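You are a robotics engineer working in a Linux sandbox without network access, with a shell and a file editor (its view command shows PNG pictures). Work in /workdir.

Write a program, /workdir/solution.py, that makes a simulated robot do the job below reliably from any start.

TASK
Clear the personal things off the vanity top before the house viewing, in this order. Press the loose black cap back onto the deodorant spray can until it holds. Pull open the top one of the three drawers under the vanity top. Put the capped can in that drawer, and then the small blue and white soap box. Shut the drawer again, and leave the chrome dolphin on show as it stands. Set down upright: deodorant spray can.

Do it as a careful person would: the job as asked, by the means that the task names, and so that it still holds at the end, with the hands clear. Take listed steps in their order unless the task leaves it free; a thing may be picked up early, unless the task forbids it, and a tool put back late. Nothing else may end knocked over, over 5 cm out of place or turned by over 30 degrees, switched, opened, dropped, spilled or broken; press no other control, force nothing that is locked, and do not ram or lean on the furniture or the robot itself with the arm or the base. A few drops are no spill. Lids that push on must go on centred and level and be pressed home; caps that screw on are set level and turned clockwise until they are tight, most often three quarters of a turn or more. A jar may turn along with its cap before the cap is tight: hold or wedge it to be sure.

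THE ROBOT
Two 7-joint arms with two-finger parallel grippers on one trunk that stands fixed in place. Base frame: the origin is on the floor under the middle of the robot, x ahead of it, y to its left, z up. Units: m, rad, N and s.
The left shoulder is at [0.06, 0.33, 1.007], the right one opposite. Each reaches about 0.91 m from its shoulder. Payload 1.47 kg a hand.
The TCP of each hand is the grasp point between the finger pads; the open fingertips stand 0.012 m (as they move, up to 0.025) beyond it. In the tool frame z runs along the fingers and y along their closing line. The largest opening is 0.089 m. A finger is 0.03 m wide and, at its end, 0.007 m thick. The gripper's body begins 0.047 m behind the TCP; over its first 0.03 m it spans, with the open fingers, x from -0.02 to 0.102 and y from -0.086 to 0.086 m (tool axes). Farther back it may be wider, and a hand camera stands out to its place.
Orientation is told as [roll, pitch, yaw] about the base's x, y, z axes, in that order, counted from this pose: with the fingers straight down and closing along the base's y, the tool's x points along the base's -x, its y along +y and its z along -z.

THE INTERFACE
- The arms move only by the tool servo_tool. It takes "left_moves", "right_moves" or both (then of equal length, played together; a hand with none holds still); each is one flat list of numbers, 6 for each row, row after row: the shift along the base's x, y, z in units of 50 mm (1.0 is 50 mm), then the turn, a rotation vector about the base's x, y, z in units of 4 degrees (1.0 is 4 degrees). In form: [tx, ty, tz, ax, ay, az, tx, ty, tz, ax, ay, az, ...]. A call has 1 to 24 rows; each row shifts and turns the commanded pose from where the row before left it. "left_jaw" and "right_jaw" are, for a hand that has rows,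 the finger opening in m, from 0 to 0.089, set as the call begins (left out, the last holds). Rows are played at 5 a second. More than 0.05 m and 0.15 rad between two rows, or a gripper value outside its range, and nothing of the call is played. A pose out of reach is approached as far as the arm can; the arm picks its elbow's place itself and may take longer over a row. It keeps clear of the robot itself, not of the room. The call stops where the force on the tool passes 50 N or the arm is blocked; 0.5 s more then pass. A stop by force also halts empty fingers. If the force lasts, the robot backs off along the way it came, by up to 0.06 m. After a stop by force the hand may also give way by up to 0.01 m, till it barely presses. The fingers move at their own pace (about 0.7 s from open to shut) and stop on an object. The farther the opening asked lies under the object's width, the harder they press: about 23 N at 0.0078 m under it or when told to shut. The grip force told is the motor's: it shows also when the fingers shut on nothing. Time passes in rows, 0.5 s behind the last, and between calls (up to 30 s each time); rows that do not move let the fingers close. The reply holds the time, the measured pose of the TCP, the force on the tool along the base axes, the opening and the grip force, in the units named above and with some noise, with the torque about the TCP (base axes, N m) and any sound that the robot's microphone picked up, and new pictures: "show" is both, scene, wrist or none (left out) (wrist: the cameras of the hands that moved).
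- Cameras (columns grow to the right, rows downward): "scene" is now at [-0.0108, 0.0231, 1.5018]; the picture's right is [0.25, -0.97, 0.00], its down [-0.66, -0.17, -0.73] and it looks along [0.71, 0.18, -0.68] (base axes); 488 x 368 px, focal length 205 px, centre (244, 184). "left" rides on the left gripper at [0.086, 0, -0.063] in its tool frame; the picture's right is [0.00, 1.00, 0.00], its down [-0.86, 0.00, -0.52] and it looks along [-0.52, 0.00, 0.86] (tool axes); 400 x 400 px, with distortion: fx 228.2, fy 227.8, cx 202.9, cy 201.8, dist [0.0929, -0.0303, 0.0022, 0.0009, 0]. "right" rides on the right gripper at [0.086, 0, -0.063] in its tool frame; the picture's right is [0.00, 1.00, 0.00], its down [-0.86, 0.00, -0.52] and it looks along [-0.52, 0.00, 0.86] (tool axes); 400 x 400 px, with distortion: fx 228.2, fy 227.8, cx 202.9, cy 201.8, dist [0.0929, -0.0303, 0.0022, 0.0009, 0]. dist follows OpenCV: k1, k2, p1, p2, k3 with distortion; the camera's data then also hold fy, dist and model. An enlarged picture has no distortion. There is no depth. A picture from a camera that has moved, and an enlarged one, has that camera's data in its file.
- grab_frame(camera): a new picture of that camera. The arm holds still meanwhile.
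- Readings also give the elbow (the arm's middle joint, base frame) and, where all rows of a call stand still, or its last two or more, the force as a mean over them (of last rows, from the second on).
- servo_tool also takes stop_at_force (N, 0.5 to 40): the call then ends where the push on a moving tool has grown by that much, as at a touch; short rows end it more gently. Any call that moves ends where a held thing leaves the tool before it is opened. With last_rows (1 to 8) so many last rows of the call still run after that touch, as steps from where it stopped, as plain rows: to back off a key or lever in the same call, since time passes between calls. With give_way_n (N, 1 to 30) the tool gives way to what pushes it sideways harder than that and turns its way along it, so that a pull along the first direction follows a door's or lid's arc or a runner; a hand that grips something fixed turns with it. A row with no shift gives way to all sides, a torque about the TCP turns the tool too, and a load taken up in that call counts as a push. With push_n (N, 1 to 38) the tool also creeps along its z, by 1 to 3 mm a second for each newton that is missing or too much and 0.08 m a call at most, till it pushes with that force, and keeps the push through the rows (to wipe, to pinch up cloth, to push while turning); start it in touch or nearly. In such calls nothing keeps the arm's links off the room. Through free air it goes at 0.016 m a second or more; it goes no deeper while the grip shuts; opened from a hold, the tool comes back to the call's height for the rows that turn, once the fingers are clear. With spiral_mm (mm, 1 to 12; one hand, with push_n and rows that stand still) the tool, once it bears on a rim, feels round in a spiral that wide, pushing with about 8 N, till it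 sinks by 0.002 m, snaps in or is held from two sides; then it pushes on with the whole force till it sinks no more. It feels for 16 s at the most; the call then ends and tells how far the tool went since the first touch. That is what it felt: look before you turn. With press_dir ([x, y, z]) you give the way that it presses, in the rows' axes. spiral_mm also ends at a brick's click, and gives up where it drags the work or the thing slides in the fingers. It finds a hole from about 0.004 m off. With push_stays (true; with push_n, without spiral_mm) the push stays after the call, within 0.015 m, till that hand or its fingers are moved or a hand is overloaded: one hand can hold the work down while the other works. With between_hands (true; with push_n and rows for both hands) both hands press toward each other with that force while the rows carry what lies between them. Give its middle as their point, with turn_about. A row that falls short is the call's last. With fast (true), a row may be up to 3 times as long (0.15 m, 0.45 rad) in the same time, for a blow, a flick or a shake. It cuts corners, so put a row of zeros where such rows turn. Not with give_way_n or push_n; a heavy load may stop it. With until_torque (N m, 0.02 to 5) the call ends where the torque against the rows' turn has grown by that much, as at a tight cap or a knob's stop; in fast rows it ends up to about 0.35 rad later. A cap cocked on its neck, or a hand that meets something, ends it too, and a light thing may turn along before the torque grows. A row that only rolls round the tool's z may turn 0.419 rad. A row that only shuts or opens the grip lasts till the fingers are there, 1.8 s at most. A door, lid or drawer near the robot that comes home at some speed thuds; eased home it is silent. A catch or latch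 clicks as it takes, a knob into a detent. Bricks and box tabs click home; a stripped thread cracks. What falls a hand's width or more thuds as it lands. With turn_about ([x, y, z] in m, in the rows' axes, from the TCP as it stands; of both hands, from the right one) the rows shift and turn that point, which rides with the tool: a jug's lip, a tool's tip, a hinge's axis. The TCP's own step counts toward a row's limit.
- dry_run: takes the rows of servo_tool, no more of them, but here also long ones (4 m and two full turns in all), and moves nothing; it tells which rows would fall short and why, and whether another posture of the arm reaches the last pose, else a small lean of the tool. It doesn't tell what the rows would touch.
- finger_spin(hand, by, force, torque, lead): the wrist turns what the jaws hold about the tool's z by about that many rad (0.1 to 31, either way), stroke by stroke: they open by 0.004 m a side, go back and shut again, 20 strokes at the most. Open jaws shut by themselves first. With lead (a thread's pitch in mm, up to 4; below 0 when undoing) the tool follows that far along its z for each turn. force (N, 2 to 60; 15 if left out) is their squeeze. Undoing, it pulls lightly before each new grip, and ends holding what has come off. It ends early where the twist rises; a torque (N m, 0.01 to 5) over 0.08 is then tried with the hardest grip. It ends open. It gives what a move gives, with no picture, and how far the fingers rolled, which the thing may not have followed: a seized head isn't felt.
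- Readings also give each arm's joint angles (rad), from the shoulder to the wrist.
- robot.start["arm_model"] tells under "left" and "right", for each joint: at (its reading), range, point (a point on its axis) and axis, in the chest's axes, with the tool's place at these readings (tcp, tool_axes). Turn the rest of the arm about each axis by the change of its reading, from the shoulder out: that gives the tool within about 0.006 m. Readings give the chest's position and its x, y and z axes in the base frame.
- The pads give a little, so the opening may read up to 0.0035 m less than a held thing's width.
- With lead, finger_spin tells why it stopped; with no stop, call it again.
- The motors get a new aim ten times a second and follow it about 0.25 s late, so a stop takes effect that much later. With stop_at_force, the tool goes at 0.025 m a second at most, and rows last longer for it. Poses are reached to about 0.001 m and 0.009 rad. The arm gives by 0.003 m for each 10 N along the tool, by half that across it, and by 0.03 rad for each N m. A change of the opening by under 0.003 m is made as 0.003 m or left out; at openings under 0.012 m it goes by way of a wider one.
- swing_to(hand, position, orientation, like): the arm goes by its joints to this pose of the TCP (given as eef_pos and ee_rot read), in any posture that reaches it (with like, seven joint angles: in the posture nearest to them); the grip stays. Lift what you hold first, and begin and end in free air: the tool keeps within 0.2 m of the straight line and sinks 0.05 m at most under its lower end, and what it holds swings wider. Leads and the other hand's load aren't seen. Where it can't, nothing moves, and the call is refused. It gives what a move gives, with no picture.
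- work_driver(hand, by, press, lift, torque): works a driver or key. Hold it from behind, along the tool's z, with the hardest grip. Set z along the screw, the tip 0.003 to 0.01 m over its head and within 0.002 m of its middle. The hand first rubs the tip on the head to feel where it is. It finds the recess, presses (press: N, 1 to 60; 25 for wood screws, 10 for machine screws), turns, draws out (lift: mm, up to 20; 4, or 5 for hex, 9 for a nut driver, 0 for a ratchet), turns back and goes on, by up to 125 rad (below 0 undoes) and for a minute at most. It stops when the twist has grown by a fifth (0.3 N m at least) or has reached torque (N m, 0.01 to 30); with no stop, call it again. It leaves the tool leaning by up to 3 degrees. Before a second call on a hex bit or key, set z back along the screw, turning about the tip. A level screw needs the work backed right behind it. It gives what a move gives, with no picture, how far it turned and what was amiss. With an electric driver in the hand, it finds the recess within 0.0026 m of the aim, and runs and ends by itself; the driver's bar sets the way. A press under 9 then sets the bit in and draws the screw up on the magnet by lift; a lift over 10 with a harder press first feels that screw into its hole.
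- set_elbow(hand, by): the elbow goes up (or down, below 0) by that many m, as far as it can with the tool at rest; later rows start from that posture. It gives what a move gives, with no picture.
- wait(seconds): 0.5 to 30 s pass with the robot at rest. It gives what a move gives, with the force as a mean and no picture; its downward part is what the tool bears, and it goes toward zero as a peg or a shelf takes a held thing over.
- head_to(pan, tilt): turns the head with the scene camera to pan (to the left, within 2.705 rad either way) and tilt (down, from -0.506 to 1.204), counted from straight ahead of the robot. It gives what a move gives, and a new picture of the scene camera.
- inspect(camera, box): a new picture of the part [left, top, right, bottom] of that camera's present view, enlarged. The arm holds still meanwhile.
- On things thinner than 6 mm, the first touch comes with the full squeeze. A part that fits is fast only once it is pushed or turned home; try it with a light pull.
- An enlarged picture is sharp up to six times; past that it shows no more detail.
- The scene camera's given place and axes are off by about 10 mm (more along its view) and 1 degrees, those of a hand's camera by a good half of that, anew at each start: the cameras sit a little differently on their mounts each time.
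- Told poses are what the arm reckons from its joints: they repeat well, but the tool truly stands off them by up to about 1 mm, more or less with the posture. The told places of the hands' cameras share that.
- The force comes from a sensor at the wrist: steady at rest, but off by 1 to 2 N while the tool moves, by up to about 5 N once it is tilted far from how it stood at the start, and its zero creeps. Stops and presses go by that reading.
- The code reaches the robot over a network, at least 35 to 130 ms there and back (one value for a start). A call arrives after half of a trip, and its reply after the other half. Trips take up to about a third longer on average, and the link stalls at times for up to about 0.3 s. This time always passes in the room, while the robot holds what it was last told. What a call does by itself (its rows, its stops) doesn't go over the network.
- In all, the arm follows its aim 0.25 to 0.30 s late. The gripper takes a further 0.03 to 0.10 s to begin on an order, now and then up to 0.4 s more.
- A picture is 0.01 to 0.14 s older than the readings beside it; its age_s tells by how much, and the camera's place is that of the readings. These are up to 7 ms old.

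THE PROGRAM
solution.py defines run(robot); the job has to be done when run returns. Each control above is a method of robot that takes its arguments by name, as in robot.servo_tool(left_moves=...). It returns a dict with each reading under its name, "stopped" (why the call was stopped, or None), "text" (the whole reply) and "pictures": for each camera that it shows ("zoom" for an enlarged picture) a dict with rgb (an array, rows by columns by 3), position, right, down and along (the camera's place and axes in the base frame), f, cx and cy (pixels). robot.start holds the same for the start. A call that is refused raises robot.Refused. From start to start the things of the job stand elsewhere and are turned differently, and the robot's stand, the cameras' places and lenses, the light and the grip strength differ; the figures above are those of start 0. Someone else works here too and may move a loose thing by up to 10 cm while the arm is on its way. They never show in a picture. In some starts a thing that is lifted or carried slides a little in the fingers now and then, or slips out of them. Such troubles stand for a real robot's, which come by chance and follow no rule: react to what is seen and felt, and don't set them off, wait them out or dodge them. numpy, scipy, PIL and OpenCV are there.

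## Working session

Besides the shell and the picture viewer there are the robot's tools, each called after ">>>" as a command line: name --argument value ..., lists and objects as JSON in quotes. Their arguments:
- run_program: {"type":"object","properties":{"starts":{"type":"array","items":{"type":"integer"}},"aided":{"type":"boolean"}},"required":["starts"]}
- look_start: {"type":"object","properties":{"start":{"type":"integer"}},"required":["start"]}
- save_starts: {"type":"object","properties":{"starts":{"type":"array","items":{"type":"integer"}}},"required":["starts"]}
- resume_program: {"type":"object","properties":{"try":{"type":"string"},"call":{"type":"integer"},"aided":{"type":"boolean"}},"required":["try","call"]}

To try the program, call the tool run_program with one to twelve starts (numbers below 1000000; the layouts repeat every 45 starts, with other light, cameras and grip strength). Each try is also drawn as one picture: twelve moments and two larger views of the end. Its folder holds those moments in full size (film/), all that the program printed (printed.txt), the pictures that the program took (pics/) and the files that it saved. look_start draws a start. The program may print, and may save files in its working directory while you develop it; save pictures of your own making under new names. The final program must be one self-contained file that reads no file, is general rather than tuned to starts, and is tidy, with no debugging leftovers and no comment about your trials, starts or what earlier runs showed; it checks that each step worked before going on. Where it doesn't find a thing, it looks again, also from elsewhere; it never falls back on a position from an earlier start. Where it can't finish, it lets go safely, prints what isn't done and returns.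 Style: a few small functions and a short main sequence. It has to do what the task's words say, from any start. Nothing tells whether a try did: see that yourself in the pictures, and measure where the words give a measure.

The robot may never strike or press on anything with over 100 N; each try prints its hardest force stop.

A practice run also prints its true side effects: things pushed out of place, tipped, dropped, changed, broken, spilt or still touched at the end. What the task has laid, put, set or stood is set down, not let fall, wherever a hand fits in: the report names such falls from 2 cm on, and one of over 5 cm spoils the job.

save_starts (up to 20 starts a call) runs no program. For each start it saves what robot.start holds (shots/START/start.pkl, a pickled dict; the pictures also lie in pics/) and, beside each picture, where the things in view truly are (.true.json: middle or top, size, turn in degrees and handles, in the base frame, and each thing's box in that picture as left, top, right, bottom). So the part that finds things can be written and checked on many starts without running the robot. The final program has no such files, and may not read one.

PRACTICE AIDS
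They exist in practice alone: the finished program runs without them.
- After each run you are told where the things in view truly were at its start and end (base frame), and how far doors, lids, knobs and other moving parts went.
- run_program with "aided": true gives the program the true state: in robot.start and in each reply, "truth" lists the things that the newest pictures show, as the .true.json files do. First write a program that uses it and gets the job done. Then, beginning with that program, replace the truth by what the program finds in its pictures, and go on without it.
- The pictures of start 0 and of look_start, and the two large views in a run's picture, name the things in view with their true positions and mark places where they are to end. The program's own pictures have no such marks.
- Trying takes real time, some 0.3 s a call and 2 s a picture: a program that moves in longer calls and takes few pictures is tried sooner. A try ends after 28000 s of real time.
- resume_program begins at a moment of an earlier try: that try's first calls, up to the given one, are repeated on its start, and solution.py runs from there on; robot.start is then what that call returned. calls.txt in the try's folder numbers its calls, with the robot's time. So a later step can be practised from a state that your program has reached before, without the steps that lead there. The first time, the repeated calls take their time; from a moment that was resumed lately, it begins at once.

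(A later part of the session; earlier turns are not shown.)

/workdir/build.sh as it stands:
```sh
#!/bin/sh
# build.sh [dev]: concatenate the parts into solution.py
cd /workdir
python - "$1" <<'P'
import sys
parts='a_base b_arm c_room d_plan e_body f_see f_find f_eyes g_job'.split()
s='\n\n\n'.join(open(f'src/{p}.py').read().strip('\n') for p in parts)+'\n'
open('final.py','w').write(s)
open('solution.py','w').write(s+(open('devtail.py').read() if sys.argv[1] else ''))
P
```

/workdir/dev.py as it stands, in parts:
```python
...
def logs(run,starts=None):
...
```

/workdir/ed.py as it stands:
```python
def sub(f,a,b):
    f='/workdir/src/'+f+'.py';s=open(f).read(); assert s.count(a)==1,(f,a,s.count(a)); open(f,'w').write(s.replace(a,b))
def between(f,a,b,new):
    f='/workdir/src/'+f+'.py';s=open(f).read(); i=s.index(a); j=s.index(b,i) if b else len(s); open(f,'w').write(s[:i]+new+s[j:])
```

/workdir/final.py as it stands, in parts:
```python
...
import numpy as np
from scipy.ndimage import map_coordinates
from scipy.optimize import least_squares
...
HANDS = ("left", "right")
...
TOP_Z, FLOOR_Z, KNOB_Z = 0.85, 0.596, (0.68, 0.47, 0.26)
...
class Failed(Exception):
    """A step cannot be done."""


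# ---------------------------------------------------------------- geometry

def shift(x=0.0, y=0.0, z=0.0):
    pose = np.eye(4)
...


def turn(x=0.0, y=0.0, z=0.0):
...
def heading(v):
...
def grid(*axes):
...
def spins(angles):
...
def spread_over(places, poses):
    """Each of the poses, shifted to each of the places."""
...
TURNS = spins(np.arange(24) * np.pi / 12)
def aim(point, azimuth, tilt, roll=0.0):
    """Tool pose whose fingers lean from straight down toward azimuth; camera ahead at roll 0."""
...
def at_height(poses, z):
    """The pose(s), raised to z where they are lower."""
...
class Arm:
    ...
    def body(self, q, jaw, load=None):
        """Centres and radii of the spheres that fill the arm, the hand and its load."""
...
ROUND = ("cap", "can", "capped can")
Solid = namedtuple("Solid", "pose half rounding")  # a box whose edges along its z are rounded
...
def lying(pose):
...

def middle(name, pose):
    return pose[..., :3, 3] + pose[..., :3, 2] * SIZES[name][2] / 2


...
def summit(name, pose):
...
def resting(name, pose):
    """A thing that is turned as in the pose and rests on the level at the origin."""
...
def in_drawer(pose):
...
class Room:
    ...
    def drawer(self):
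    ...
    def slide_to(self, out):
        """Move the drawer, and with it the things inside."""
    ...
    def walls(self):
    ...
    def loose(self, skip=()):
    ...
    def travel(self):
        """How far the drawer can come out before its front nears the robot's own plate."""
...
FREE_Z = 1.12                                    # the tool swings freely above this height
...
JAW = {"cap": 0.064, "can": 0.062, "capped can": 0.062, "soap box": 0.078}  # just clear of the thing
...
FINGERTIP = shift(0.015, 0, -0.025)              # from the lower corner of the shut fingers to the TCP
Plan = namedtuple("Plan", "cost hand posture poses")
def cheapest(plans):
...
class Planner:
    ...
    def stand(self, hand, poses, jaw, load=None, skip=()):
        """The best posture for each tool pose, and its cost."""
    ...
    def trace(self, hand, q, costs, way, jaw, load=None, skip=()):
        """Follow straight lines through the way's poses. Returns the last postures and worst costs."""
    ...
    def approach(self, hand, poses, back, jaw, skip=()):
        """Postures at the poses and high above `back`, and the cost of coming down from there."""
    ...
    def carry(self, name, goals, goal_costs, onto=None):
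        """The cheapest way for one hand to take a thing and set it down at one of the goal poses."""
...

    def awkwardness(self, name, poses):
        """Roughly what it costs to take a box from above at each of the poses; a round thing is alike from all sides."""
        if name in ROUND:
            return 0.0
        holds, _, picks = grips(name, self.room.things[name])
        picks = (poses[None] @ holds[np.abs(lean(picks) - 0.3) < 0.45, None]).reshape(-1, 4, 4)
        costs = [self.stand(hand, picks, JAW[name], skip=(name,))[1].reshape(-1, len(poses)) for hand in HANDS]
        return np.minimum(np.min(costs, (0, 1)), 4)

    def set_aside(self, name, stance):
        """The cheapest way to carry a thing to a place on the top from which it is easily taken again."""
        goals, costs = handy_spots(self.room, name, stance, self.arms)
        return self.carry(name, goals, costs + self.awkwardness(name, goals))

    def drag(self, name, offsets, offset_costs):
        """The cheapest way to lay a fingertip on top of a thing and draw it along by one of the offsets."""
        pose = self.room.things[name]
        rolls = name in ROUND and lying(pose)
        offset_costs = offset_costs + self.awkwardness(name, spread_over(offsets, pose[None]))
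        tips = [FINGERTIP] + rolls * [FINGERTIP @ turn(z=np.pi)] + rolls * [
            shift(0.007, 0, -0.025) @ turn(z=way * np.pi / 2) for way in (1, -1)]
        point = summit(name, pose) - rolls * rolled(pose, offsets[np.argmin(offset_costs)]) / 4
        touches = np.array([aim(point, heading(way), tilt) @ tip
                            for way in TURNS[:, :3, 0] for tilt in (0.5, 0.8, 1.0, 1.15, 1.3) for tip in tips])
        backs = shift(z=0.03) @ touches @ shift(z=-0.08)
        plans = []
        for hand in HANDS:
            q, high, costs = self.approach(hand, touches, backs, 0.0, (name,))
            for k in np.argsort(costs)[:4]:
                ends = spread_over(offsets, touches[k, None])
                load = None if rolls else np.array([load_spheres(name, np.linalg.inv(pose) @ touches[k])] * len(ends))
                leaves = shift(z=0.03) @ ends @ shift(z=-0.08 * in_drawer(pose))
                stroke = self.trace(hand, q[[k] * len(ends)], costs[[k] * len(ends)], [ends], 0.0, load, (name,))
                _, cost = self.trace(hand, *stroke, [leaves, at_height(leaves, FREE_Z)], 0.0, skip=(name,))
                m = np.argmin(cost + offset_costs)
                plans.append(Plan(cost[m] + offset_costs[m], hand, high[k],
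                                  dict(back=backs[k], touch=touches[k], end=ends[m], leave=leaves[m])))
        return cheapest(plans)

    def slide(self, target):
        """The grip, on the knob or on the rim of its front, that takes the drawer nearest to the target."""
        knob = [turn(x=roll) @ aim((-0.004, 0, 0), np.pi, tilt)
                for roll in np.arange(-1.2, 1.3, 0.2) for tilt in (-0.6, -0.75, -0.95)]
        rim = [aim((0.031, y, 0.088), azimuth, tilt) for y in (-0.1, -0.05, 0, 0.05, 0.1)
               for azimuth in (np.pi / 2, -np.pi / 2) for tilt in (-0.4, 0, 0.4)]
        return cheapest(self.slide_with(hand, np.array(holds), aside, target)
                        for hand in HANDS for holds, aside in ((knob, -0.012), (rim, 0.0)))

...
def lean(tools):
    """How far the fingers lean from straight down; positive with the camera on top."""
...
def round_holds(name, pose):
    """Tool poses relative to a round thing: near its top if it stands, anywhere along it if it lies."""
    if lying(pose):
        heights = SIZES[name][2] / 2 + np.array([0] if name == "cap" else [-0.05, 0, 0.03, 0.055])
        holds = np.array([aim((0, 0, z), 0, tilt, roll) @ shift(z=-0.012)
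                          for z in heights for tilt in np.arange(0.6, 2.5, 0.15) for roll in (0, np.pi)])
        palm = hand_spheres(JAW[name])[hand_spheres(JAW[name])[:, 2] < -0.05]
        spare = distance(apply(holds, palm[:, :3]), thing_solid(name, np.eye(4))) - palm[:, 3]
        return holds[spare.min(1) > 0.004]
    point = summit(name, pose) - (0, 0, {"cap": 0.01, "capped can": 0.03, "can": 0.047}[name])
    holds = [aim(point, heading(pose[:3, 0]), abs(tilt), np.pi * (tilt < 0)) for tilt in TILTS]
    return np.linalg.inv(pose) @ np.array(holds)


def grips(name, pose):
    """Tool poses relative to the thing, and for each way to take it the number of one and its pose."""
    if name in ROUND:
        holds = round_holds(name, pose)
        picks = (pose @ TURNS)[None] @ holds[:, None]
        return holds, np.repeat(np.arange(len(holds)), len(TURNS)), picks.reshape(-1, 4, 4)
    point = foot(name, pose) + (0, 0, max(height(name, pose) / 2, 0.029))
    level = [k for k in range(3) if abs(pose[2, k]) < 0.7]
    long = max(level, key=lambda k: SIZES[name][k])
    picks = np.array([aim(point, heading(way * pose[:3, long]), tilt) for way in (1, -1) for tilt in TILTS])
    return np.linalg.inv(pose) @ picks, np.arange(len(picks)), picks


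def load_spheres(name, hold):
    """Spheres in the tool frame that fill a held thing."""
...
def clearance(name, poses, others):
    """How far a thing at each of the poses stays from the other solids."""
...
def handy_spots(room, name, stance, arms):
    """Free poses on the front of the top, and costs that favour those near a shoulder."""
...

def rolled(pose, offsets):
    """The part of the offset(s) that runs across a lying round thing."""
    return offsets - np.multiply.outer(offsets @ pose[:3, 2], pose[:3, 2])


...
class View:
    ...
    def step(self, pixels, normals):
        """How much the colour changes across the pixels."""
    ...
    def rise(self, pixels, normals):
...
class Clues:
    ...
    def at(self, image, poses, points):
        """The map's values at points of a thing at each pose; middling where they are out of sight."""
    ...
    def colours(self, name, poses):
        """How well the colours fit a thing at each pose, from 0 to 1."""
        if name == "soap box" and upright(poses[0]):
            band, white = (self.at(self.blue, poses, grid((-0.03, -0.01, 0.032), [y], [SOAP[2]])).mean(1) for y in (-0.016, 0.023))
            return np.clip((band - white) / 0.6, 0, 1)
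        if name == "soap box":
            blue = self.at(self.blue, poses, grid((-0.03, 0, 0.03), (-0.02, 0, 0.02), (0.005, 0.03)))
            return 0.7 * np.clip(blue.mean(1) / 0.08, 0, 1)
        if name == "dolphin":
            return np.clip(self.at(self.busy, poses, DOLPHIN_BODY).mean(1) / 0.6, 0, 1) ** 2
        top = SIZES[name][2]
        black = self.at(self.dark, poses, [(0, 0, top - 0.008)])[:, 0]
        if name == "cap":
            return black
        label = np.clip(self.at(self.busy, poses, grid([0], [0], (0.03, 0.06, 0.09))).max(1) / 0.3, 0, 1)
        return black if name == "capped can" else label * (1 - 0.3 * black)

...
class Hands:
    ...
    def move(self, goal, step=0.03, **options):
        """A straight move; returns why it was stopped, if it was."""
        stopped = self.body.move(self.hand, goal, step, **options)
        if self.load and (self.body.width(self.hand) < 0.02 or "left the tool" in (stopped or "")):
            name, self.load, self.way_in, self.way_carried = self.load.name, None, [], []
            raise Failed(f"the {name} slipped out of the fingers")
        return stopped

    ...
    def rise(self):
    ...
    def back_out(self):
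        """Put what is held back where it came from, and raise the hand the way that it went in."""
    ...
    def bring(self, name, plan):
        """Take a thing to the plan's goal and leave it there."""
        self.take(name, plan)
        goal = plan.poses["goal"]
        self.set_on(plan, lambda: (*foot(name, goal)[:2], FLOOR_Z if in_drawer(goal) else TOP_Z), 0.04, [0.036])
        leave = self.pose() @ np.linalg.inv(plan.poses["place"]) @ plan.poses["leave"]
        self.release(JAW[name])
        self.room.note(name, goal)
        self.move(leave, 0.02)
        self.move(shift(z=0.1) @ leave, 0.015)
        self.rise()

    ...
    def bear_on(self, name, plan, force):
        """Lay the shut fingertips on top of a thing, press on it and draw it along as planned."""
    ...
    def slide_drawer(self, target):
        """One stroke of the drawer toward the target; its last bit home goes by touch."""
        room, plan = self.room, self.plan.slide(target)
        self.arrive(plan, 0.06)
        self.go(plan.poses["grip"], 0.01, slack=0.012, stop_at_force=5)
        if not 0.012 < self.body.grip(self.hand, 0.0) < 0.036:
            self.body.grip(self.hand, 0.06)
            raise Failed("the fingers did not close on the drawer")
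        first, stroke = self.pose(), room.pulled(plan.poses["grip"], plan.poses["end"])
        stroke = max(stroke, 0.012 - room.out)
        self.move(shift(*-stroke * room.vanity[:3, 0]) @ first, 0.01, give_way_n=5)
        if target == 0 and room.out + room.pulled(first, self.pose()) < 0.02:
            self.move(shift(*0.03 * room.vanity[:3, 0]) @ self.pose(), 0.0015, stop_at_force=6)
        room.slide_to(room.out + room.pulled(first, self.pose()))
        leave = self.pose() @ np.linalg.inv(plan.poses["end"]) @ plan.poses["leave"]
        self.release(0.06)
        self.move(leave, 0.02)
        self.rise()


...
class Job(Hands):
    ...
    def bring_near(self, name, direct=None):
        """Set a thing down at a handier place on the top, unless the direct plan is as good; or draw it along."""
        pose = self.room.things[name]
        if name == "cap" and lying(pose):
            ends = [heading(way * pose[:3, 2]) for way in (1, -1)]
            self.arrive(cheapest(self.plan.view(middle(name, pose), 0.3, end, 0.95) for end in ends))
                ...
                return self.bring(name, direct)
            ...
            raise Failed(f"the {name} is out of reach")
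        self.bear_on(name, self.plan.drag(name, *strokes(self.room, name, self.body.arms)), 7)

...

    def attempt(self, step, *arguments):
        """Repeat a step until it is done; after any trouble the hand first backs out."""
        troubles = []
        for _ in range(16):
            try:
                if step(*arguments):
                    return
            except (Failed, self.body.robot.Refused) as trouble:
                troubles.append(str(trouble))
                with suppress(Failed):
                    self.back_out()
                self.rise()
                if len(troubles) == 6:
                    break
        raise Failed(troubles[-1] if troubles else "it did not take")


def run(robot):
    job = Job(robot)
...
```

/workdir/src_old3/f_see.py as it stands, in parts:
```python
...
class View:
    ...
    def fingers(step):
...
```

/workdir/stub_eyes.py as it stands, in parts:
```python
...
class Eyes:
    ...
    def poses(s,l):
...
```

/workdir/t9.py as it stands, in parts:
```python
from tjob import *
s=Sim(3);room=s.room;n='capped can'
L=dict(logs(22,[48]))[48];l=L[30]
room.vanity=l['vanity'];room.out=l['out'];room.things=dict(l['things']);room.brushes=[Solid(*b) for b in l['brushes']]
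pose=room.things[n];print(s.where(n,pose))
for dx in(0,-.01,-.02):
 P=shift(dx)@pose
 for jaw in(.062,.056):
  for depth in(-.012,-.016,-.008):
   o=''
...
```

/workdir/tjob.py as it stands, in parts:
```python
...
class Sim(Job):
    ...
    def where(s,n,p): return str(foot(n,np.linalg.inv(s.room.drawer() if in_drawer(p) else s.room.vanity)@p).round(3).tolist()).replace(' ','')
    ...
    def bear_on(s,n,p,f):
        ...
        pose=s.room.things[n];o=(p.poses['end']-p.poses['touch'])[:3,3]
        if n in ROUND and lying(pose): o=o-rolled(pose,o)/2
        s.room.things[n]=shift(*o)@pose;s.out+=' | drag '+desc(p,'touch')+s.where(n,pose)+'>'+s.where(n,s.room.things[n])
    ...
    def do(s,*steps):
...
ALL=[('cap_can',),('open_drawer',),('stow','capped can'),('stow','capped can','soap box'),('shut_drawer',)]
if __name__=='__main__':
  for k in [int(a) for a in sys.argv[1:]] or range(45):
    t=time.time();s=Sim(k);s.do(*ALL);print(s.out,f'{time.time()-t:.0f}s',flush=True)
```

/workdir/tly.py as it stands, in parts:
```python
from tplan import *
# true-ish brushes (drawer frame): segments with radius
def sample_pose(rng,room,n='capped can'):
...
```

```bash
cd /workdir && cp -r src src_old4 && cat > /tmp/e.py <<'E'
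from ed import *
sub('a_base','from scipy.ndimage import map_coordinates','from scipy.ndimage import label, map_coordinates, minimum_filter')
sub('f_find','''        label = np.clip(self.at(self.busy, poses, grid([0], [0], (0.03, 0.06, 0.09))).max(1) / 0.3, 0, 1)
        return black if name == "capped can" else label * (1 - 0.3 * black)''','''        printed = np.clip(self.at(self.busy, poses, grid([0], [0], (0.03, 0.06, 0.09))).max(1) / 0.3, 0, 1)
        return black if name == "capped can" else printed * (1 - 0.3 * black)''')
between('d_plan','    def awkwardness(','    def slide(self','''    def awkwardness(self, name, poses):
        """Roughly what it costs to take a thing from above at each of the poses, which share one stance."""
        _, _, picks = grips(name, poses[0])
        picks = picks[(picks[:, 2, 2] < -0.7) & (lean(picks) > -0.15)]
        holds = np.linalg.inv(poses[0]) @ picks[::len(picks) // 90 + 1]
        picks = (poses[None] @ holds[:, None]).reshape(-1, 4, 4)
        costs = [self.stand(hand, picks, JAW[name], skip=(name,))[1].reshape(-1, len(poses)) for hand in HANDS]
        return np.minimum(np.min(costs, (0, 1)), 4)

    def set_aside(self, name, stance):
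        """The cheapest way to carry a thing to a place on the top from which it is easily taken again."""
        goals, costs = handy_spots(self.room, name, stance, self.arms)
        return self.carry(name, goals, costs if name in ROUND else costs + self.awkwardness(name, goals))

    def strokes(self, name):
        """Offsets by which to draw a thing that does not roll to a handier place, and their costs."""
        pose = self.room.things[name]
        goals, costs = handy_spots(self.room, name, resting(name, pose), self.arms)
        offsets = middle(name, goals[::6]) - middle(name, pose)
        return offsets, costs[::6] + self.awkwardness(name, spread_over(offsets, pose[None]))

    def rolling_strokes(self, name):
        """Short strokes for a lying round thing; their costs count the whole way to where it can be taken."""
        room, pose = self.room, self.room.things[name]
        slides, rolls = np.meshgrid(np.arange(-8, 9) * 0.02, np.arange(-16, 17) * 0.01)
        along = np.multiply.outer(slides, pose[:3, 2])
        across = np.multiply.outer(rolls, np.cross((0, 0, 1), pose[:3, 2]))
        ends = spread_over((along + across).reshape(-1, 3), pose[None])
        spare = clearance(name, ends, room.walls() + room.loose((name,))).reshape(rolls.shape)
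        depth = middle(name, np.linalg.inv(room.vanity) @ ends)[:, 0].reshape(rolls.shape)
        here = (slides == 0) & (rolls == 0)
        regions, _ = label((spare > min(spare[here][0], 0) - 0.002) & (in_drawer(pose) | (depth > 0.06)) | here)
        free = regions == regions[here]
        costs = np.where(free, 10 + 10 * np.abs(depth - (-0.1 if in_drawer(pose) else 0.12)), np.inf)
        goals = free & ~here & (costs <= np.sort(costs, None)[150])
        costs[goals] += 3 * self.awkwardness(name, ends[goals.ravel()]) - 12
        for _ in rolls:
            costs = np.where(free, np.minimum(costs, minimum_filter(costs, 3) + 0.2), np.inf)
        short = free & ~here & (np.abs(slides) < 0.09) & (np.abs(rolls) < 0.025)
        return (along + 2 * across)[short], 5 * costs[short]

    def drag(self, name, offsets, offset_costs):
        """The cheapest way to lay a fingertip on top of a thing and draw it along by one of the offsets."""
        pose = self.room.things[name]
        touches = fingertip_poses(name, pose, offsets[np.argmin(offset_costs)])
        backs = shift(z=0.03) @ touches @ shift(z=-0.08)
        plans = []
        for hand in HANDS:
            q, high, costs = self.approach(hand, touches, backs, 0.0, (name,))
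            for k in np.argsort(costs)[:4]:
                ends, same = spread_over(offsets, touches[k, None]), [k] * len(offsets)
                load = np.array([load_spheres(name, np.linalg.inv(pose) @ touches[k])] * len(ends))
                leaves = shift(z=0.03) @ ends @ shift(z=-0.08 * in_drawer(pose))
                stroke = self.trace(hand, q[same], costs[same], [ends], 0.0,
                                    None if rolling(name, pose) else load, (name,))
                _, cost = self.trace(hand, *stroke, [leaves, at_height(leaves, FREE_Z)], 0.0, skip=(name,))
                m = np.argmin(cost + offset_costs)
                plans.append(Plan(cost[m] + offset_costs[m], hand, high[k],
                                  dict(back=backs[k], touch=touches[k], end=ends[m], leave=leaves[m])))
        return cheapest(plans)

''')
between('d_plan','def rolled(',None,'''def fingertip_poses(name, pose, stroke):
    """Tool poses with a shut fingertip on top of a thing; on what rolls, set back for the stroke."""
    points, tips = [summit(name, pose)], [FINGERTIP]
    if rolling(name, pose):
        axis = pose[:3, 2]
        points = points - (stroke - stroke @ axis * axis) / 4 + np.outer(
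            [0] if name == "cap" else (-0.05, 0, 0.05), axis)
        tips += [FINGERTIP @ turn(z=np.pi)] + [shift(0.007, 0, -0.025) @ turn(z=way * np.pi / 2) for way in (1, -1)]
    return np.array([aim(point, heading(way), tilt) @ tip for point in points for way in TURNS[:, :3, 0]
                     for tilt in (0.5, 0.8, 1.0, 1.15, 1.3) for tip in tips])
''')
sub('c_room','''def middle(name, pose):''','''def rolling(name, pose):
    return name in ROUND and lying(pose)


def middle(name, pose):''')
sub('d_plan','''        holds = round_holds(name, pose)
        picks = (pose @ TURNS)[None] @ holds[:, None]
        return holds, np.repeat(np.arange(len(holds)), len(TURNS)), picks.reshape(-1, 4, 4)''','''        holds, turns = round_holds(name, pose), spins(np.arange(48) * np.pi / 24) if lying(pose) else TURNS
        picks = (pose @ turns)[None] @ holds[:, None]
        return holds, np.repeat(np.arange(len(holds)), len(turns)), picks.reshape(-1, 4, 4)''')
sub('d_plan','@ shift(z=-0.012)\n','@ shift(z=-0.015)\n')
sub('g_job','''        self.bear_on(name, self.plan.drag(name, *strokes(self.room, name, self.body.arms)), 7)''','''        strokes = self.plan.rolling_strokes(name) if rolling(name, pose) else self.plan.strokes(name)
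        self.bear_on(name, self.plan.drag(name, *strokes), 7)''')
E
python /tmp/e.py 2>&1 || (cp /tmp/e.py ./_e.py && python _e.py); cat dev.py | head -40; cat truthroom.py
```

```text
import pickle,glob,sys,os,time,json
exec(''.join(open(f'/workdir/src/{f}.py').read() for f in('a_base','b_arm','c_room','d_plan','e_body','f_see','f_find','f_eyes','g_job')))
from mont import mont
def logs(run,starts=None):
    for f in sorted(glob.glob(f'/workdir/runs/{run:03d}_start*/log.pkl'),key=lambda f:int(f.split('start')[1].split('/')[0])):
        s=int(f.split('start')[1].split('/')[0])
        if starts is None or s in starts: yield s,pickle.load(open(f,'rb'))
def toolpose(l):
    h=l['cam'];p=shift(*l['state'][h+'_eef_pos']);p[:3,:3]=Rotation.from_euler('xyz',l['state'][h+'_ee_rot']).as_matrix();return p@DOWN
def mounts(L,n=4):
    M={}
    for l in L:
        h=l['cam']
        if h!='scene' and l['pic']['f']<245 and l['state'][h+'_grip_width']>.088 and len(M.setdefault(h,[]))<n:
            M[h].append(measure_mount(View(l['pic']),toolpose(l)))
    return {h:moved(np.average([m[0] for m in ms],0,[m[1]**-4 for m in ms])) for h,ms in M.items()},M
def views(runs,starts=None):
    for run in runs:
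        for s,L in logs(run,starts):
            f=f'/workdir/runs/{run:03d}_start{s}/mounts.pkl'
            if not os.path.exists(f): pickle.dump(mounts(L)[0],open(f,'wb'))
            M=pickle.load(open(f,'rb'))
            for i,l in enumerate(L):
                if l['cam']=='scene' or l['cam'] in M:
                    l.update(id=f'{run}/{s}/{i}',mount=M.get(l['cam'],np.eye(4)),T={t['name']:t for t in (l['truth'] or [])[::-1]});yield l
def mkview(l):
    v=View(l['pic'],l['mount'])
    if l['cam']!='scene':
        sp=hand_spheres(l['state'][l['cam']+'_grip_width']);v.hide(apply(toolpose(l),sp[:,:3]),sp[:,3])
    return v
def views2(runs,starts=None,name=None):
    for run in runs:
        for s,L in logs(run,starts):
            for i,l in enumerate(L):
                if name is None or l['name'].startswith(name):
                    l.update(id=f'{run}/{s}/{i}',T={t['name']:t for t in (l['truth'] or [])[::-1]});yield l
def draw(v,im,name,P,col=(0,0,255)):
    sp,E=face_camera(v,name,P[None]);px,n,ln=v.outline(E,sp[0])
    for p,a,ok in zip(px,ln,v.shows(px)):
        if a>0 and abs(p).max()<9999: cv2.circle(im,(p-.5).round().astype(int).tolist(),1,col if ok else (255,200,0),-1)
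import json,glob,pickle,os,numpy as np
def load(s):
    S=pickle.load(open(f'shots/{s}/start.pkl','rb'));T={}
    for f in glob.glob(f'shots/{s}/pics/*.true.json'):
        for t in json.load(open(f))['things']: T[t['name']]=t
    return S,T
```

```bash
cd /workdir && rm -f _e.py && python - <<'E'
from ed import *
sub('d_plan','picks = picks[(picks[:, 2, 2] < -0.7) & (lean(picks) > -0.15)]','picks = picks[(picks[:, 2, 2] < -0.7) & ((lean(picks) > -0.15) | (name in ROUND))]')
s=open('tjob.py').read()
s=s.replace("if n in ROUND and lying(pose): o=o-rolled(pose,o)/2","if rolling(n,pose): o=o-(o-o@pose[:3,2]*pose[:3,2])/2")
open('tjob.py','w').write(s)
s=open('tly.py').read()
s=s.replace('from tplan import *','from tjob import *')
s=s[:s.index("if __name__")]+'''if __name__=='__main__':
  for k in map(int,sys.argv[1:]):
    rng=np.random.default_rng(k);n='capped can'
    for j in range(10):
        s=Sim(k);room=s.room;del room.things['cap'],room.things['can'];room.slide_to(room.travel())
        room.things[n]=p=sample_pose(rng,room);V=np.linalg.inv(room.drawer())@p;t=time.time()
        s.do(('stow',n))
        print(j,middle(n,V)[:2].round(3),round(np.degrees(heading(V[:3,2]))),s.out,f'{time.time()-t:.0f}s',flush=True)
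'''
open('tly.py','w').write(s)
open('t9.py','w').write('''from tjob import *
s=Sim(3);room=s.room;n='capped can'
L=dict(logs(22,[48]))[48]
for i in (int(a) for a in sys.argv[1:]):
  l=L[i];s.out=''
  room.vanity=l['vanity'];room.out=l['out'];room.things=dict(l['things']);room.brushes=[Solid(*b) for b in l['brushes']]
  if n not in room.things: continue
  t=time.time();print(i,s.where(n,room.things[n]));s.do(('stow',n));print(s.out,time.time()-t)
''')
E
export OMP_NUM_THREADS=1 OPENBLAS_NUM_THREADS=1
(python t9.py 26 28 30 32 34 > /tmp/a.txt 2>&1; python tly.py 0 >> /tmp/a.txt 2>&1) & python tly.py 3 8 > /tmp/b.txt 2>&1; wait; cat /tmp/a.txt /tmp/b.txt
```

```text
26 [0.094,-0.105,0.85]
 | capped can r c2.0 t+0.5+0.5 IN[0.12,-0.105,0.596] 10.708354473114014
30 [0.112,0.006,0.596]
 | drag l c-4.3 t-0.5[0.112,0.006,0.596]>[0.125,0.088,0.596] | capped can l c3.1 t+0.1+1.7 top[0.06,-0.24,0.85] | capped can r c1.8 t+0.5+0.5 IN[0.12,-0.105,0.596] 62.29821729660034
0 [0.211 0.048] -164  0 | capped can l c3.0 t+0.1-1.5 IN[0.14,-0.135,0.596] 6s
1 [0.279 0.048] 45  0 | capped can r c3.3 t+0.2+1.8 top[0.06,0.12,0.85] | capped can l c2.0 t+0.5+0.5 IN[0.12,-0.105,0.596] 12s
2 [0.299 0.105] -7  0 | drag r c-4.8 t-0.0[0.299,0.105,0.596]>[0.217,0.095,0.596] | capped can r c3.8 t+0.5+0.5 top-lying[0.11,-0.3,0.85] | capped can r c2.1 t+0.1+1.7 top[0.06,0.18,0.85] | capped can l c2.0 t+0.5+0.5 IN[0.12,-0.105,0.596] 31s
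3 [0.18  0.147] 175  0 | drag l c-2.4 t+0.0[0.18,0.147,0.596]>[0.198,0.125,0.596] | capped can l c3.3 t+0.1-1.5 top[0.06,0.18,0.85] | capped can l c2.0 t+0.5+0.5 IN[0.12,-0.105,0.596] 18s
4 [0.199 0.148] 176  0 | drag l c-2.0 t-0.0[0.199,0.148,0.596]>[0.197,0.128,0.596] | capped can l c3.4 t+0.1-1.5 top[0.06,0.18,0.85] | capped can l c2.0 t+0.5+0.5 IN[0.12,-0.105,0.596] 18s
5 [0.181 0.126] 26  0 | capped can r c2.6 t-0.1+1.5 top[0.06,0.18,0.85] | capped can l c2.0 t+0.5+0.5 IN[0.12,-0.105,0.596] 12s
6 [0.189 0.056] -69  0 | capped can l c3.0 t-0.4+1.2 IN[0.14,-0.105,0.596] 14s
7 [0.3   0.021] 14  0 | drag r c-4.4 t+0.0[0.3,0.021,0.596]>[0.237,0.025,0.596] | drag r c-6.6 t+0.0[0.237,0.025,0.596]>[0.212,0.039,0.596] | capped can r c2.8 t+0.2+1.8 top[0.06,0.12,0.85] | capped can l c2.0 t+0.5+0.5 IN[0.12,-0.105,0.596] 28s
8 [0.233 0.045] 55  0 | capped can r c2.3 t+0.1+1.7 top[0.06,0.18,0.85] | capped can l c2.0 t+0.5+0.5 IN[0.12,-0.105,0.596] 18s
9 [0.189 0.149] -3  0 | drag l c-2.3 t-0.0[0.189,0.149,0.596]>[0.188,0.129,0.596] | capped can l c3.4 t+0.1-1.5 top[0.06,-0.3,0.85] | capped can r c2.0 t+0.5+0.5 IN[0.12,-0.105,0.596] 16s
0 [0.24  0.026] 31  3 | capped can r c3.0 t+0.1-1.5 top[0.06,0.18,0.85] | capped can l c2.0 t+0.5+0.5 IN[0.12,-0.105,0.596] 18s
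1 [0.221 0.055] 77  3 | capped can r c3.7 t+0.1-1.5 IN[0.14,-0.135,0.596] 10s
2 [0.158 0.107] 133  3 | capped can l c2.3 t+0.2-1.4 top[0.06,-0.3,0.85] | capped can r c2.0 t+0.5+0.5 IN[0.12,-0.105,0.596] 19s
3 [0.196 0.103] 52  3 | capped can l c2.4 t+0.1-1.5 top[0.06,-0.3,0.85] | capped can r c2.0 t+0.5+0.5 IN[0.12,-0.105,0.596] 18s
4 [0.236 0.003] 0  3 | drag r c-5.8 t+0.0[0.236,0.003,0.596]>[0.196,0.023,0.596] | capped can r c2.8 t+0.2+1.8 top[0.06,0.18,0.85] | capped can l c2.0 t+0.5+0.5 IN[0.12,-0.105,0.596] 26s
5 [0.121 0.048] 127  3 | capped can l c2.5 t+0.2-1.4 top[0.06,-0.3,0.85] | capped can r c2.0 t+0.5+0.5 IN[0.12,-0.105,0.596] 25s
6 [0.147 0.153] 180  3 | drag l c-1.6 t-0.0[0.147,0.153,0.596]>[0.147,0.133,0.596] | capped can l c3.8 t+0.1-1.5 top[0.06,-0.24,0.85] | capped can r c2.0 t+0.5+0.5 IN[0.12,-0.105,0.596] 18s
7 [0.207 0.15 ] -2  3 | drag l c-1.9 t+0.0[0.207,0.15,0.596]>[0.206,0.13,0.596] | capped can l c3.8 t+0.2+1.8 top[0.06,-0.24,0.85] | capped can r c2.0 t+0.5+0.5 IN[0.12,-0.105,0.596] 17s
8 [0.247 0.024] 1  3 | drag r c-7.1 t+0.5[0.247,0.024,0.596]>[0.187,0.043,0.596] | capped can r c2.6 t+0.2+1.8 top[0.06,0.18,0.85] | capped can l c2.0 t+0.5+0.5 IN[0.12,-0.105,0.596] 27s
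9 [0.359 0.081] 87  3 | drag NONE FAIL x 1s
0 [0.186 0.087] 92  8 | capped can l c2.2 t+0.1-1.5 top[0.06,0.06,0.85] | capped can l c2.0 t+0.2+0.2 IN[0.12,-0.105,0.596] 24s
1 [0.155 0.057] 99  8 | capped can r c3.3 t+0.4-1.2 IN[0.16,-0.105,0.596] 8s
2 [0.205 0.144] 172  8 | drag l c-2.7 t-0.0[0.205,0.144,0.596]>[0.222,0.122,0.596] | capped can l c3.7 t-0.1+1.5 top[0.06,0.06,0.85] | capped can l c2.0 t+0.2+0.2 IN[0.12,-0.105,0.596] 22s
3 [0.277 0.148] 5  8 | drag l c-2.6 t-0.0[0.277,0.148,0.596]>[0.259,0.126,0.596] | drag l c-5.0 t-0.0[0.259,0.126,0.596]>[0.221,0.103,0.596] | capped can l c3.0 t-0.4-0.4 top-lying[0.11,0.18,0.85] | capped can l c3.9 t-0.7+0.9 IN[0.14,-0.135,0.596] 25s
4 [0.134 0.085] 34  8 | capped can l c2.2 t+0.2+1.8 top[0.06,0.06,0.85] | capped can l c2.0 t+0.2+0.2 IN[0.12,-0.105,0.596] 25s
5 [0.163 0.007] -162  8 | capped can r c2.9 t-0.2-1.8 top[0.06,0.06,0.85] | capped can l c2.0 t+0.2+0.2 IN[0.12,-0.105,0.596] 19s
6 [0.233 0.087] 29  8 | capped can l c2.9 t+0.1+1.7 top[0.06,0.06,0.85] | capped can l c2.0 t+0.2+0.2 IN[0.12,-0.105,0.596] 15s
7 [0.301 0.054] 52  8 | drag l c-1.8 t-0.8[0.301,0.054,0.596]>[0.31,0.098,0.596] | drag l c-2.6 t-0.8[0.31,0.098,0.596]>[0.29,0.088,0.596] | drag l c-3.7 t-0.8[0.29,0.088,0.596]>[0.27,0.078,0.596] | capped can l c3.2 t-0.1+1.5 top[0.06,0.06,0.85] | capped can l c2.0 t+0.2+0.2 IN[0.12,-0.105,0.596] 37s
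8 [0.161 0.001] 1  8 | capped can r c2.8 t-0.2+1.4 top[0.06,0.18,0.85] | capped can r c2.0 t+0.5+0.5 IN[0.12,-0.105,0.596] 16s
9 [0.156 0.047] 169  8 | capped can l c2.3 t+0.1-1.5 top[0.06,0.06,0.85] | capped can l c2.0 t+0.2+0.2 IN[0.12,-0.105,0.596] 17s
```

```bash
cd /workdir && for s in 45 56 79; do echo "== $s"; tail -12 runs/022_start$s/notes.txt; done; grep -n -B12 -A8 "did not come down" runs/022_start79/notes.txt; tail -22 runs/022_start45/calls.txt | cut -c1-260
```

```text
== 45
453 carry soap box ('left', 1.3, [-0.0, -0.0])
487 #50 track soap box -> soap box [0.068 0.173 0.85 ] 1.0 0.79 err [-0.  0.] tilt 0
490 #51 track soap box -> soap box [0.068 0.173 0.85 ] 1.0 0.77 err [0. 0.] tilt 0
494 #52 track soap box -> soap box [0.069 0.173 0.85 ] 1.0 0.7 err [1. 0.] tilt 0
516 lower 0.0012 [ 1.1 -0.5  1.2]
517 #52 track soap box -> soap box [-0.091  0.075  0.596] 1.0 0.7 err [-159.  -98.] tilt 0
531 #54 examine capped can -> capped can [-0.151 -0.105  0.596] 1.0 0.87 err [ 2. -1.] tilt 0
531 #55 examine soap box -> soap box [-0.088  0.073  0.596] 1.0 0.86 err [ 2. -1.] tilt 0
531 slide 0.0 ('right', 0.4, [-0.75])
574 heard thud
574 out 0.0006
588 out -0.001
== 56
472 lower 0.0006 [-0.1  0.2  0.6]
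473 #45 track soap box -> soap box [-0.093  0.045  0.596] 1.0 0.86 err [-256.  -48.] tilt 0
487 #47 examine capped can -> capped can [-0.138 -0.103  0.596] 1.0 0.9 err [-4.  2.] tilt 0
487 #48 examine soap box -> soap box [-0.098  0.046  0.596] 1.0 0.85 err [-4.  1.] tilt 0
487 slide 0.0 ('left', 12.2, [-0.0])
511 out 0.1187
517 slide 0.0 ('right', 0.4, [-0.75])
547 out 0.0107
553 slide 0.0 ('left', 0.4, [-0.75])
584 heard thud
584 out 0.0009
614 out -0.002
== 79
538 carry soap box ('left', 1.3, [-0.0, -0.0])
575 #53 track soap box -> soap box [0.044 0.036 0.85 ] 1.0 0.81 err [ 0. -0.] tilt 0
578 #54 track soap box -> soap box [0.044 0.036 0.85 ] 1.0 0.76 err [ 0. -0.] tilt 0
582 #55 track soap box -> soap box [0.044 0.036 0.85 ] 1.0 0.67 err [-0. -0.] tilt 0
603 lower 0.001 [0.5 0.2 1. ]
604 #55 track soap box -> soap box [-0.091  0.075  0.596] 1.0 0.67 err [-135.   39.] tilt 0
618 #57 examine capped can -> capped can [-0.149 -0.107  0.596] 1.0 0.87 err [ 0. -1.] tilt 0
618 #58 examine soap box -> soap box [-0.09   0.073  0.596] 1.0 0.83 err [-0. -2.] tilt 0
618 slide 0.0 ('right', 0.4, [-0.75])
662 heard thud
662 out 0.0011
677 out -0.001
15-97 #17 examine soap box -> soap box [0.113 0.107 0.85 ] 1.0 0.8 err [ 1. -2.] tilt 0
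16-97 #18 examine dolphin -> dolphin [ 0.233 -0.446  0.85 ] 1.0 0.63 
17-97 slide 0.275 ('right', 0.5, [-0.75])
18-142 out 0.2709
19-190 #22 examine capped can -> capped can [ 0.139 -0.325  0.85 ] 1.0 0.81 err [1. 0.] tilt 0
20-190 #23 examine soap box -> soap box [0.113 0.107 0.85 ] 1.0 0.8 err [ 2. -2.] tilt 0
21-190 #24 examine dolphin -> dolphin [ 0.232 -0.447  0.85 ] 1.0 0.64 
22-190 carry capped can ('right', 2.0, [0.5, 0.5])
23-224 #25 track capped can -> capped can [ 0.137 -0.325  0.85 ] 1.0 0.92 err [-1.  0.] tilt 0
24-227 #26 track capped can -> capped can [ 0.138 -0.324  0.85 ] 1.0 0.92 err [0. 1.] tilt 0
25-231 #27 track capped can -> capped can [ 0.139 -0.323  0.85 ] 1.0 0.54 err [1. 2.] tilt 0
26-259 lower 0.037 [ 0.3 -0.  37. ]
27:263 FAILED the capped can did not come down where it should
28-308 #27 track capped can -> capped can [ 0.138 -0.325  0.851] 1.0 0.54 err [0. 1.] tilt 0
29-347 #31 examine capped can -> capped can [ 0.145 -0.326  0.85 ] 1.0 0.8 err [1. 0.] tilt 0
30-347 #32 examine soap box -> soap box [0.113 0.107 0.85 ] 1.0 0.79 err [ 1. -2.] tilt 0
31-347 #33 examine dolphin -> dolphin [ 0.241 -0.447  0.85 ] 1.0 0.61 
32-347 carry capped can ('right', 2.0, [0.5, 0.5])
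33-382 #34 track capped can -> capped can [ 0.144 -0.327  0.85 ] 1.0 0.92 err [-0. -1.] tilt 0
34-385 #35 track capped can -> capped can [ 0.144 -0.326  0.85 ] 1.0 0.93 err [ 1. -0.] tilt 0
35-389 #36 track capped can -> capped can [ 0.146 -0.325  0.85 ] 1.0 0.55 err [2. 1.] tilt 0
236 541.8 s swing_to
237 543.6 s swing_to
238 545.4 s swing_to
239 548.0 s swing_to
240 549.8 s swing_to
241 552.4 s swing_to
242 554.3 s swing_to
243 555.7 s servo_tool
244 559.4 s servo_tool
245 563.1 s servo_tool
246 564.6 s servo_tool
247 570.0 s servo_tool
248 571.2 s servo_tool
249 574.0 s servo_tool
250 575.4 s servo_tool
251 576.8 s servo_tool
252 580.4 s servo_tool
253 585.3 s swing_to
254 586.7 s servo_tool
255 588.4 s servo_tool
256 588.5 s inspect
257 590.4 s servo_tool
```

```bash
cd /workdir && ls runs/022_start79 runs/022_start79/film; grep -n "" runs/022_start79/calls.txt | sed -n 118,150p; cat runs/022_start79/printed.txt; sed -n 36,50p runs/022_start79/notes.txt; cat mm.py
```

```text
runs/022_start79:
calls.txt
film
film.png
log.pkl
notes.txt
pics
printed.txt
solution.py

runs/022_start79/film:
00_0s.png
01_24s.png
02_59s.png
03_89s.png
04_125s.png
05_159s.png
06_210s.png
07_274s.png
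08_346s.png
09_459s.png
10_568s.png
11_679s.png
118:118 309.2 s servo_tool
119:119 310.5 s servo_tool
120:120 312.1 s servo_tool
121:121 314.0 s servo_tool
122:122 316.1 s swing_to
123:123 317.8 s swing_to
124:124 319.7 s swing_to
125:125 322.4 s swing_to
126:126 325.0 s swing_to
127:127 326.3 s servo_tool
128:128 327.3 s servo_tool
129:129 327.4 s inspect
130:130 330.5 s swing_to
131:131 333.4 s swing_to
132:132 336.0 s swing_to
133:133 338.7 s swing_to
134:134 341.3 s swing_to
135:135 343.9 s swing_to
136:136 346.2 s servo_tool
137:137 347.2 s servo_tool
138:138 347.4 s inspect
139:139 347.5 s inspect
140:140 356.1 s inspect
141:141 369.5 s inspect
142:142 370.8 s inspect
143:143 379.3 s swing_to
144:144 380.5 s servo_tool
145:145 381.8 s servo_tool
146:146 381.9 s inspect
147:147 383.7 s servo_tool
148:148 385.3 s servo_tool
149:149 385.4 s inspect
150:150 388.7 s servo_tool
 trouble 262.9 #27 the capped can did not come down where it should
 trouble 493.2 #46 the soap box is no longer where it was
 t 679.4 pics 60 real 701
419 lower 0.0008 [1.2 0.3 0.8]
420 #36 track capped can -> capped can [-0.151 -0.105  0.596] 1.0 0.55 err [-294.  222.] tilt 0
440 #38 examine capped can -> capped can [-0.149 -0.107  0.596] 1.0 0.87 err [ 0. -1.] tilt 0
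446 #40 examine capped can -> capped can [-0.149 -0.107  0.596] 1.0 0.87 err [ 0. -1.] tilt 0
468 #43 examine soap box -> soap box [0.113 0.107 0.85 ] 1.0 0.8 err [ 1. -2.] tilt 0
468 #44 examine dolphin -> dolphin [ 0.242 -0.446  0.85 ] 1.0 0.7 
468 carry soap box None
468 carry soap box ('right', 3.1, [1.1, 1.1])
490 #45 track soap box -> soap box [0.112 0.108 0.85 ] 1.0 0.79 err [ 0. -1.] tilt 0
493 FAILED the soap box is no longer where it was
517 #48 examine capped can -> capped can [-0.149 -0.107  0.596] 1.0 0.87 err [ 0. -2.] tilt 0
538 #51 examine soap box -> soap box [0.046 0.036 0.85 ] 1.0 0.8 err [ 2. -1.] tilt 0
538 #52 examine dolphin -> dolphin [ 0.241 -0.446  0.85 ] 1.0 0.73 
538 carry soap box ('left', 1.3, [-0.0, -0.0])
575 #53 track soap box -> soap box [0.044 0.036 0.85 ] 1.0 0.81 err [ 0. -0.] tilt 0
# mm.py RUN cols starts(comma) idx(comma) [scale]
import sys,pickle,cv2
from mont import mont
ims=[]
for s in sys.argv[3].split(','):
    L=pickle.load(open(f'runs/{int(sys.argv[1]):03d}_start{s}/log.pkl','rb'))
    for i in (range(len(L)) if sys.argv[4]=='all' else map(int,sys.argv[4].split(','))):
        im=L[i]['pic']['rgb'][...,::-1].copy()
        if len(sys.argv)>5: im=cv2.resize(im,None,fx=float(sys.argv[5]),fy=float(sys.argv[5]),interpolation=cv2.INTER_AREA)
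        cv2.putText(im,f"{s}/{i} {L[i]['name']}",(5,15),0,0.5,(0,0,255),1); ims.append(im)
cv2.imwrite('v/a.png',mont(ims,int(sys.argv[2])))
```

```bash
cd /workdir && sed -n 92,118p runs/022_start79/calls.txt; python -c "
import cv2
a=cv2.imread('runs/022_start79/film/07_274s.png');print(a.shape);cv2.imwrite('v/a.png',a)"
```

```text
92 223.7 s inspect
93 225.6 s servo_tool
94 227.2 s servo_tool
95 227.3 s inspect
96 230.6 s servo_tool
97 230.7 s inspect
98 232.2 s servo_tool
99 234.1 s servo_tool
100 237.1 s servo_tool
101 238.2 s servo_tool
102 243.4 s servo_tool
103 244.5 s servo_tool
104 245.5 s servo_tool
105 255.8 s servo_tool
106 257.0 s servo_tool
107 258.3 s servo_tool
108 259.4 s servo_tool
109 262.9 s servo_tool
110 273.9 s servo_tool
111 284.9 s servo_tool
112 285.9 s servo_tool
113 294.5 s servo_tool
114 296.4 s servo_tool
115 305.5 s servo_tool
116 306.6 s servo_tool
117 307.8 s servo_tool
118 309.2 s servo_tool
(400, 640, 3)
```

View /workdir/v/a.png

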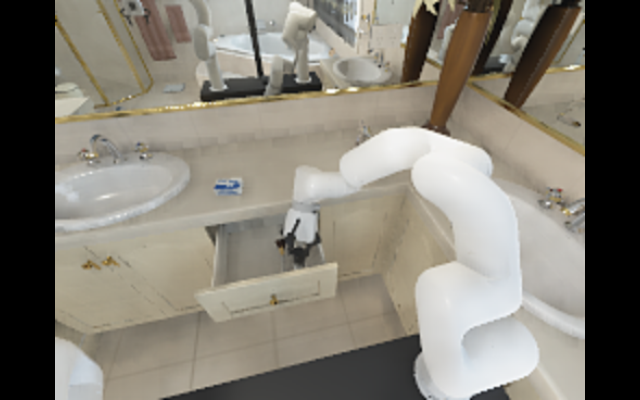

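```bash
cd /workdir && cat > solution.py <<'E'
import numpy as np
def run(robot):
    print(robot.start['text'][:1500])
    r=robot.grab_frame(camera='right')
    print([(t['name'],t['centre'],t.get('tilt')) for t in r['truth']])
    r=robot.wait(seconds=1);print(r['right_force'],r['right_torque'],r['right_eef_pos'],r['right_ee_rot'],r['right_grip_width'])
    robot.inspect(camera='scene',box=[130,170,300,320])
E
```

```text
(no output)
```

>>> resume_program --try "022_start79" --call 108 --aided true

```text
start 79: the program crashed; ended at 260 s after 1 calls; force stops 0; side effects: deodorant/cap is still touched; picture: runs/023_start79/film.png
truly, at the start (base frame, m): deodorant can middle [0.77, -0.267, 0.927], turned 30.0 degrees; vanity top drawer middle [0.793, 0.06, 0.638], slid to 0.0 (shut 0.0, open 0.293); soap box middle [0.744, 0.167, 0.867], turned -98.0 degrees; window basin hot tap middle [0.405, -0.878, 0.919], turned to 0.0 degrees (shut 0.0, open 90.0)
truly, at the end (base frame, m): deodorant can middle [0.481, -0.043, 0.674], turned 117.0 degrees; vanity top drawer middle [0.522, 0.06, 0.638], slid to 0.2709 (shut 0.0, open 0.293); vanity top drawer top [0.583, 0.06, 0.596], turned -90.0 degrees; soap box middle [0.744, 0.167, 0.867], turned -98.0 degrees; lid middle [0.48, -0.045, 0.741], turned -110.0 degrees; makeup brush middle [0.565, 0.018, 0.612], turned -2.0 degrees; makeup brush middle [0.653, -0.066, 0.612], turned -6.0 degrees
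truly, parts that move: vanity top drawer slides from 0 (shut) to 293 (open) mm: 0 at the start, 0 to 270.9 on the way, 270.9 at the end; window basin hot tap turns from 0 (shut) to 90 (open) degrees: 0 at the start, 0 to 0 on the way, 0 at the end; vanity middle drawer slides from 0 (shut) to 293 (open) mm: 0 at the start, 0 to 0 on the way, 0 at the end
t: 259.4
left_eef_pos: [-0.078, 0.7349, 1.1487]
left_ee_rot: [0.061, 0.044, -0.253]
left_force: [0.2, 0.5, 0.0]
left_torque: [-0.06, 0.04, 0.01]
left_grip_width: 0.0888
left_finger_force: 0.1
left_joint angles: [-1.833, -0.202, -0.056, 1.752, -0.014, 1.517, 0.998]
left_elbow: [0.0589, 0.3219, 1.3049]
right_eef_pos: [0.4814, -0.046, 0.769]
right_ee_rot: [-0.003, 0.499, -0.525]
right_force: [0.7, -0.4, -0.3]
right_torque: [-0.05, 0.02, 0.01]
right_grip_width: 0.0477
right_finger_force: 27.5
right_joint angles: [0.059, 0.668, 0.435, 1.796, 0.164, 1.026, -2.276]
right_elbow: [0.277, -0.2948, 1.2069]
right joints allow a turn about the tool's z of: [5.76, -1.571]
chest position: [-0.0002, 0.0002, 1.007]
chest axes: [[1.0, 0.0, 0.0], [0.0, 1.0, 0.0], [0.0, 0.0, 1.0]]
head pan, tilt: [-0.222, 0.799]
stopped in row 3 (right hand): the force on the tool changed by as much as was asked; the commanded pose now lies on the row's line, as far along as the tool got
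Traceback (most recent call last):
  File "solution.py", line 5, in run
    print([(t['name'],t['centre'],t.get('tilt')) for t in r['truth']])
                      ~^^^^^^^^^^
KeyError: 'centre'
```

```bash
cd /workdir && python - <<'E'
from ed import *
sub('g_job','else TOP_Z), 0.04, [0.036])','else TOP_Z), 0.052, [0.048])')
E
cat > solution.py <<'E'
import numpy as np
def run(robot):
    s=robot.start;print(s['right_eef_pos'],s['right_force'],s.get('heard'))
    for k in range(14):
        r=robot.servo_tool(right_moves=[0.0005/.05,0,0,0,0,0]*3,stop_at_force=6)
        print(r['t'],r['right_eef_pos'],r['right_force'],r.get('heard'),r['stopped'])
        if r['stopped']: break
E
python - <<'E'
import pickle,numpy as np
L=pickle.load(open('/workdir/runs/022_start45/log.pkl','rb'));print(L[-1]['vanity'].round(3))
E
```

```text
[[ 1.     0.     0.     0.631]
 [-0.     1.     0.     0.059]
 [ 0.     0.     1.     0.   ]
 [ 0.     0.     0.     1.   ]]
```

>>> resume_program --try "022_start45" --call 248 --aided true

```text
start 45: the program ran to its end; ended at 583 s after 10 calls; force stops 0; side effects: vanity top is still touched; picture: runs/024_start45/film.png
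truly, at the start (base frame, m): deodorant can middle [0.84, -0.035, 0.927], turned 92.0 degrees; vanity top drawer middle [0.793, 0.06, 0.638], slid to 0.0 (shut 0.0, open 0.293); soap box middle [0.851, 0.136, 0.867], turned 96.0 degrees
truly, at the end (base frame, m): deodorant can middle [0.749, -0.045, 0.673], turned -178.0 degrees; vanity top drawer middle [0.793, 0.06, 0.638], slid to -0.0 (shut 0.0, open 0.293); soap box middle [0.811, 0.133, 0.613], turned 44.0 degrees; vanity middle drawer middle [0.795, 0.06, 0.429], slid to 0.0 (shut 0.0, open 0.293)
truly, parts that move: vanity top drawer slides from 0 (shut) to 293 (open) mm: 0 at the start, 0 to 270.7 on the way, -0 at the end; vanity middle drawer slides from 0 (shut) to 293 (open) mm: 0 at the start, 0 to 0 on the way, 0 at the end; side basin cold tap turns from 0 (shut) to 90 (open) degrees: 0 at the start, 0 to 0 on the way, 0 at the end; side basin right door turns from 0 (shut) to 100 (open) degrees: 0 at the start, 0 to 0 on the way, 0 at the end
[0.6155, 0.0605, 0.6801] [-2.3, 1.4, 1.5] None
572.3 [0.6159, 0.0603, 0.6802] [-3.4, 1.5, 1.9] None None
573.5 [0.618, 0.0603, 0.68] [-3.5, 1.4, 1.7] None None
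574.7 [0.6191, 0.0603, 0.6804] [-3.6, 1.1, 1.5] None None
575.8 [0.6202, 0.0603, 0.6802] [-3.6, 1.4, 1.5] None None
577.0 [0.6228, 0.0606, 0.6801] [-3.1, 1.6, 1.2] None None
578.2 [0.6235, 0.0605, 0.6802] [-3.5, 1.4, 0.9] None None
579.3 [0.6254, 0.0604, 0.6801] [-3.4, 1.3, 0.7] None None
580.5 [0.6264, 0.0603, 0.6803] [-5.0, 0.7, 1.6] None None
581.7 [0.6264, 0.0603, 0.6802] [-6.5, 0.2, 2.2] None None
582.7 [0.6264, 0.0603, 0.6802] [-1.4, 1.5, 0.8] None stopped in row 2 (right hand): the force on the tool changed by as much as was asked; the commanded pose now lies on the row's line, as far along as the tool got
```

```bash
cd /workdir && python - <<'E'
from ed import *
sub('g_job','@ self.pose(), 0.0015, stop_at_force=6)','@ self.pose(), 0.0006, stop_at_force=5)')
sub('a_base','''    """A step cannot be done."""
''','''    """A step cannot be done."""


class Slipped(Failed):
    """A held thing has left the fingers."""
''')
sub('g_job','raise Failed(f"the {name} slipped out of the fingers")','raise Slipped(f"the {name} slipped out of the fingers")')
between('g_job','    def attempt(','def run(robot)','''    def attempt(self, step, *arguments):
        """Repeat a step until it is done; after any trouble the hand first backs out."""
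        patience = 8
        for _ in range(40):
            try:
                if step(*arguments):
                    return
            except (Failed, self.body.robot.Refused) as trouble:
                with suppress(Failed):
                    self.back_out()
                self.rise()
                patience -= not isinstance(trouble, Slipped)
                if not patience:
                    raise Failed(trouble) from None
        raise Failed("no headway was made")


''')
E
./build.sh dev
```

```text
(no output)
```

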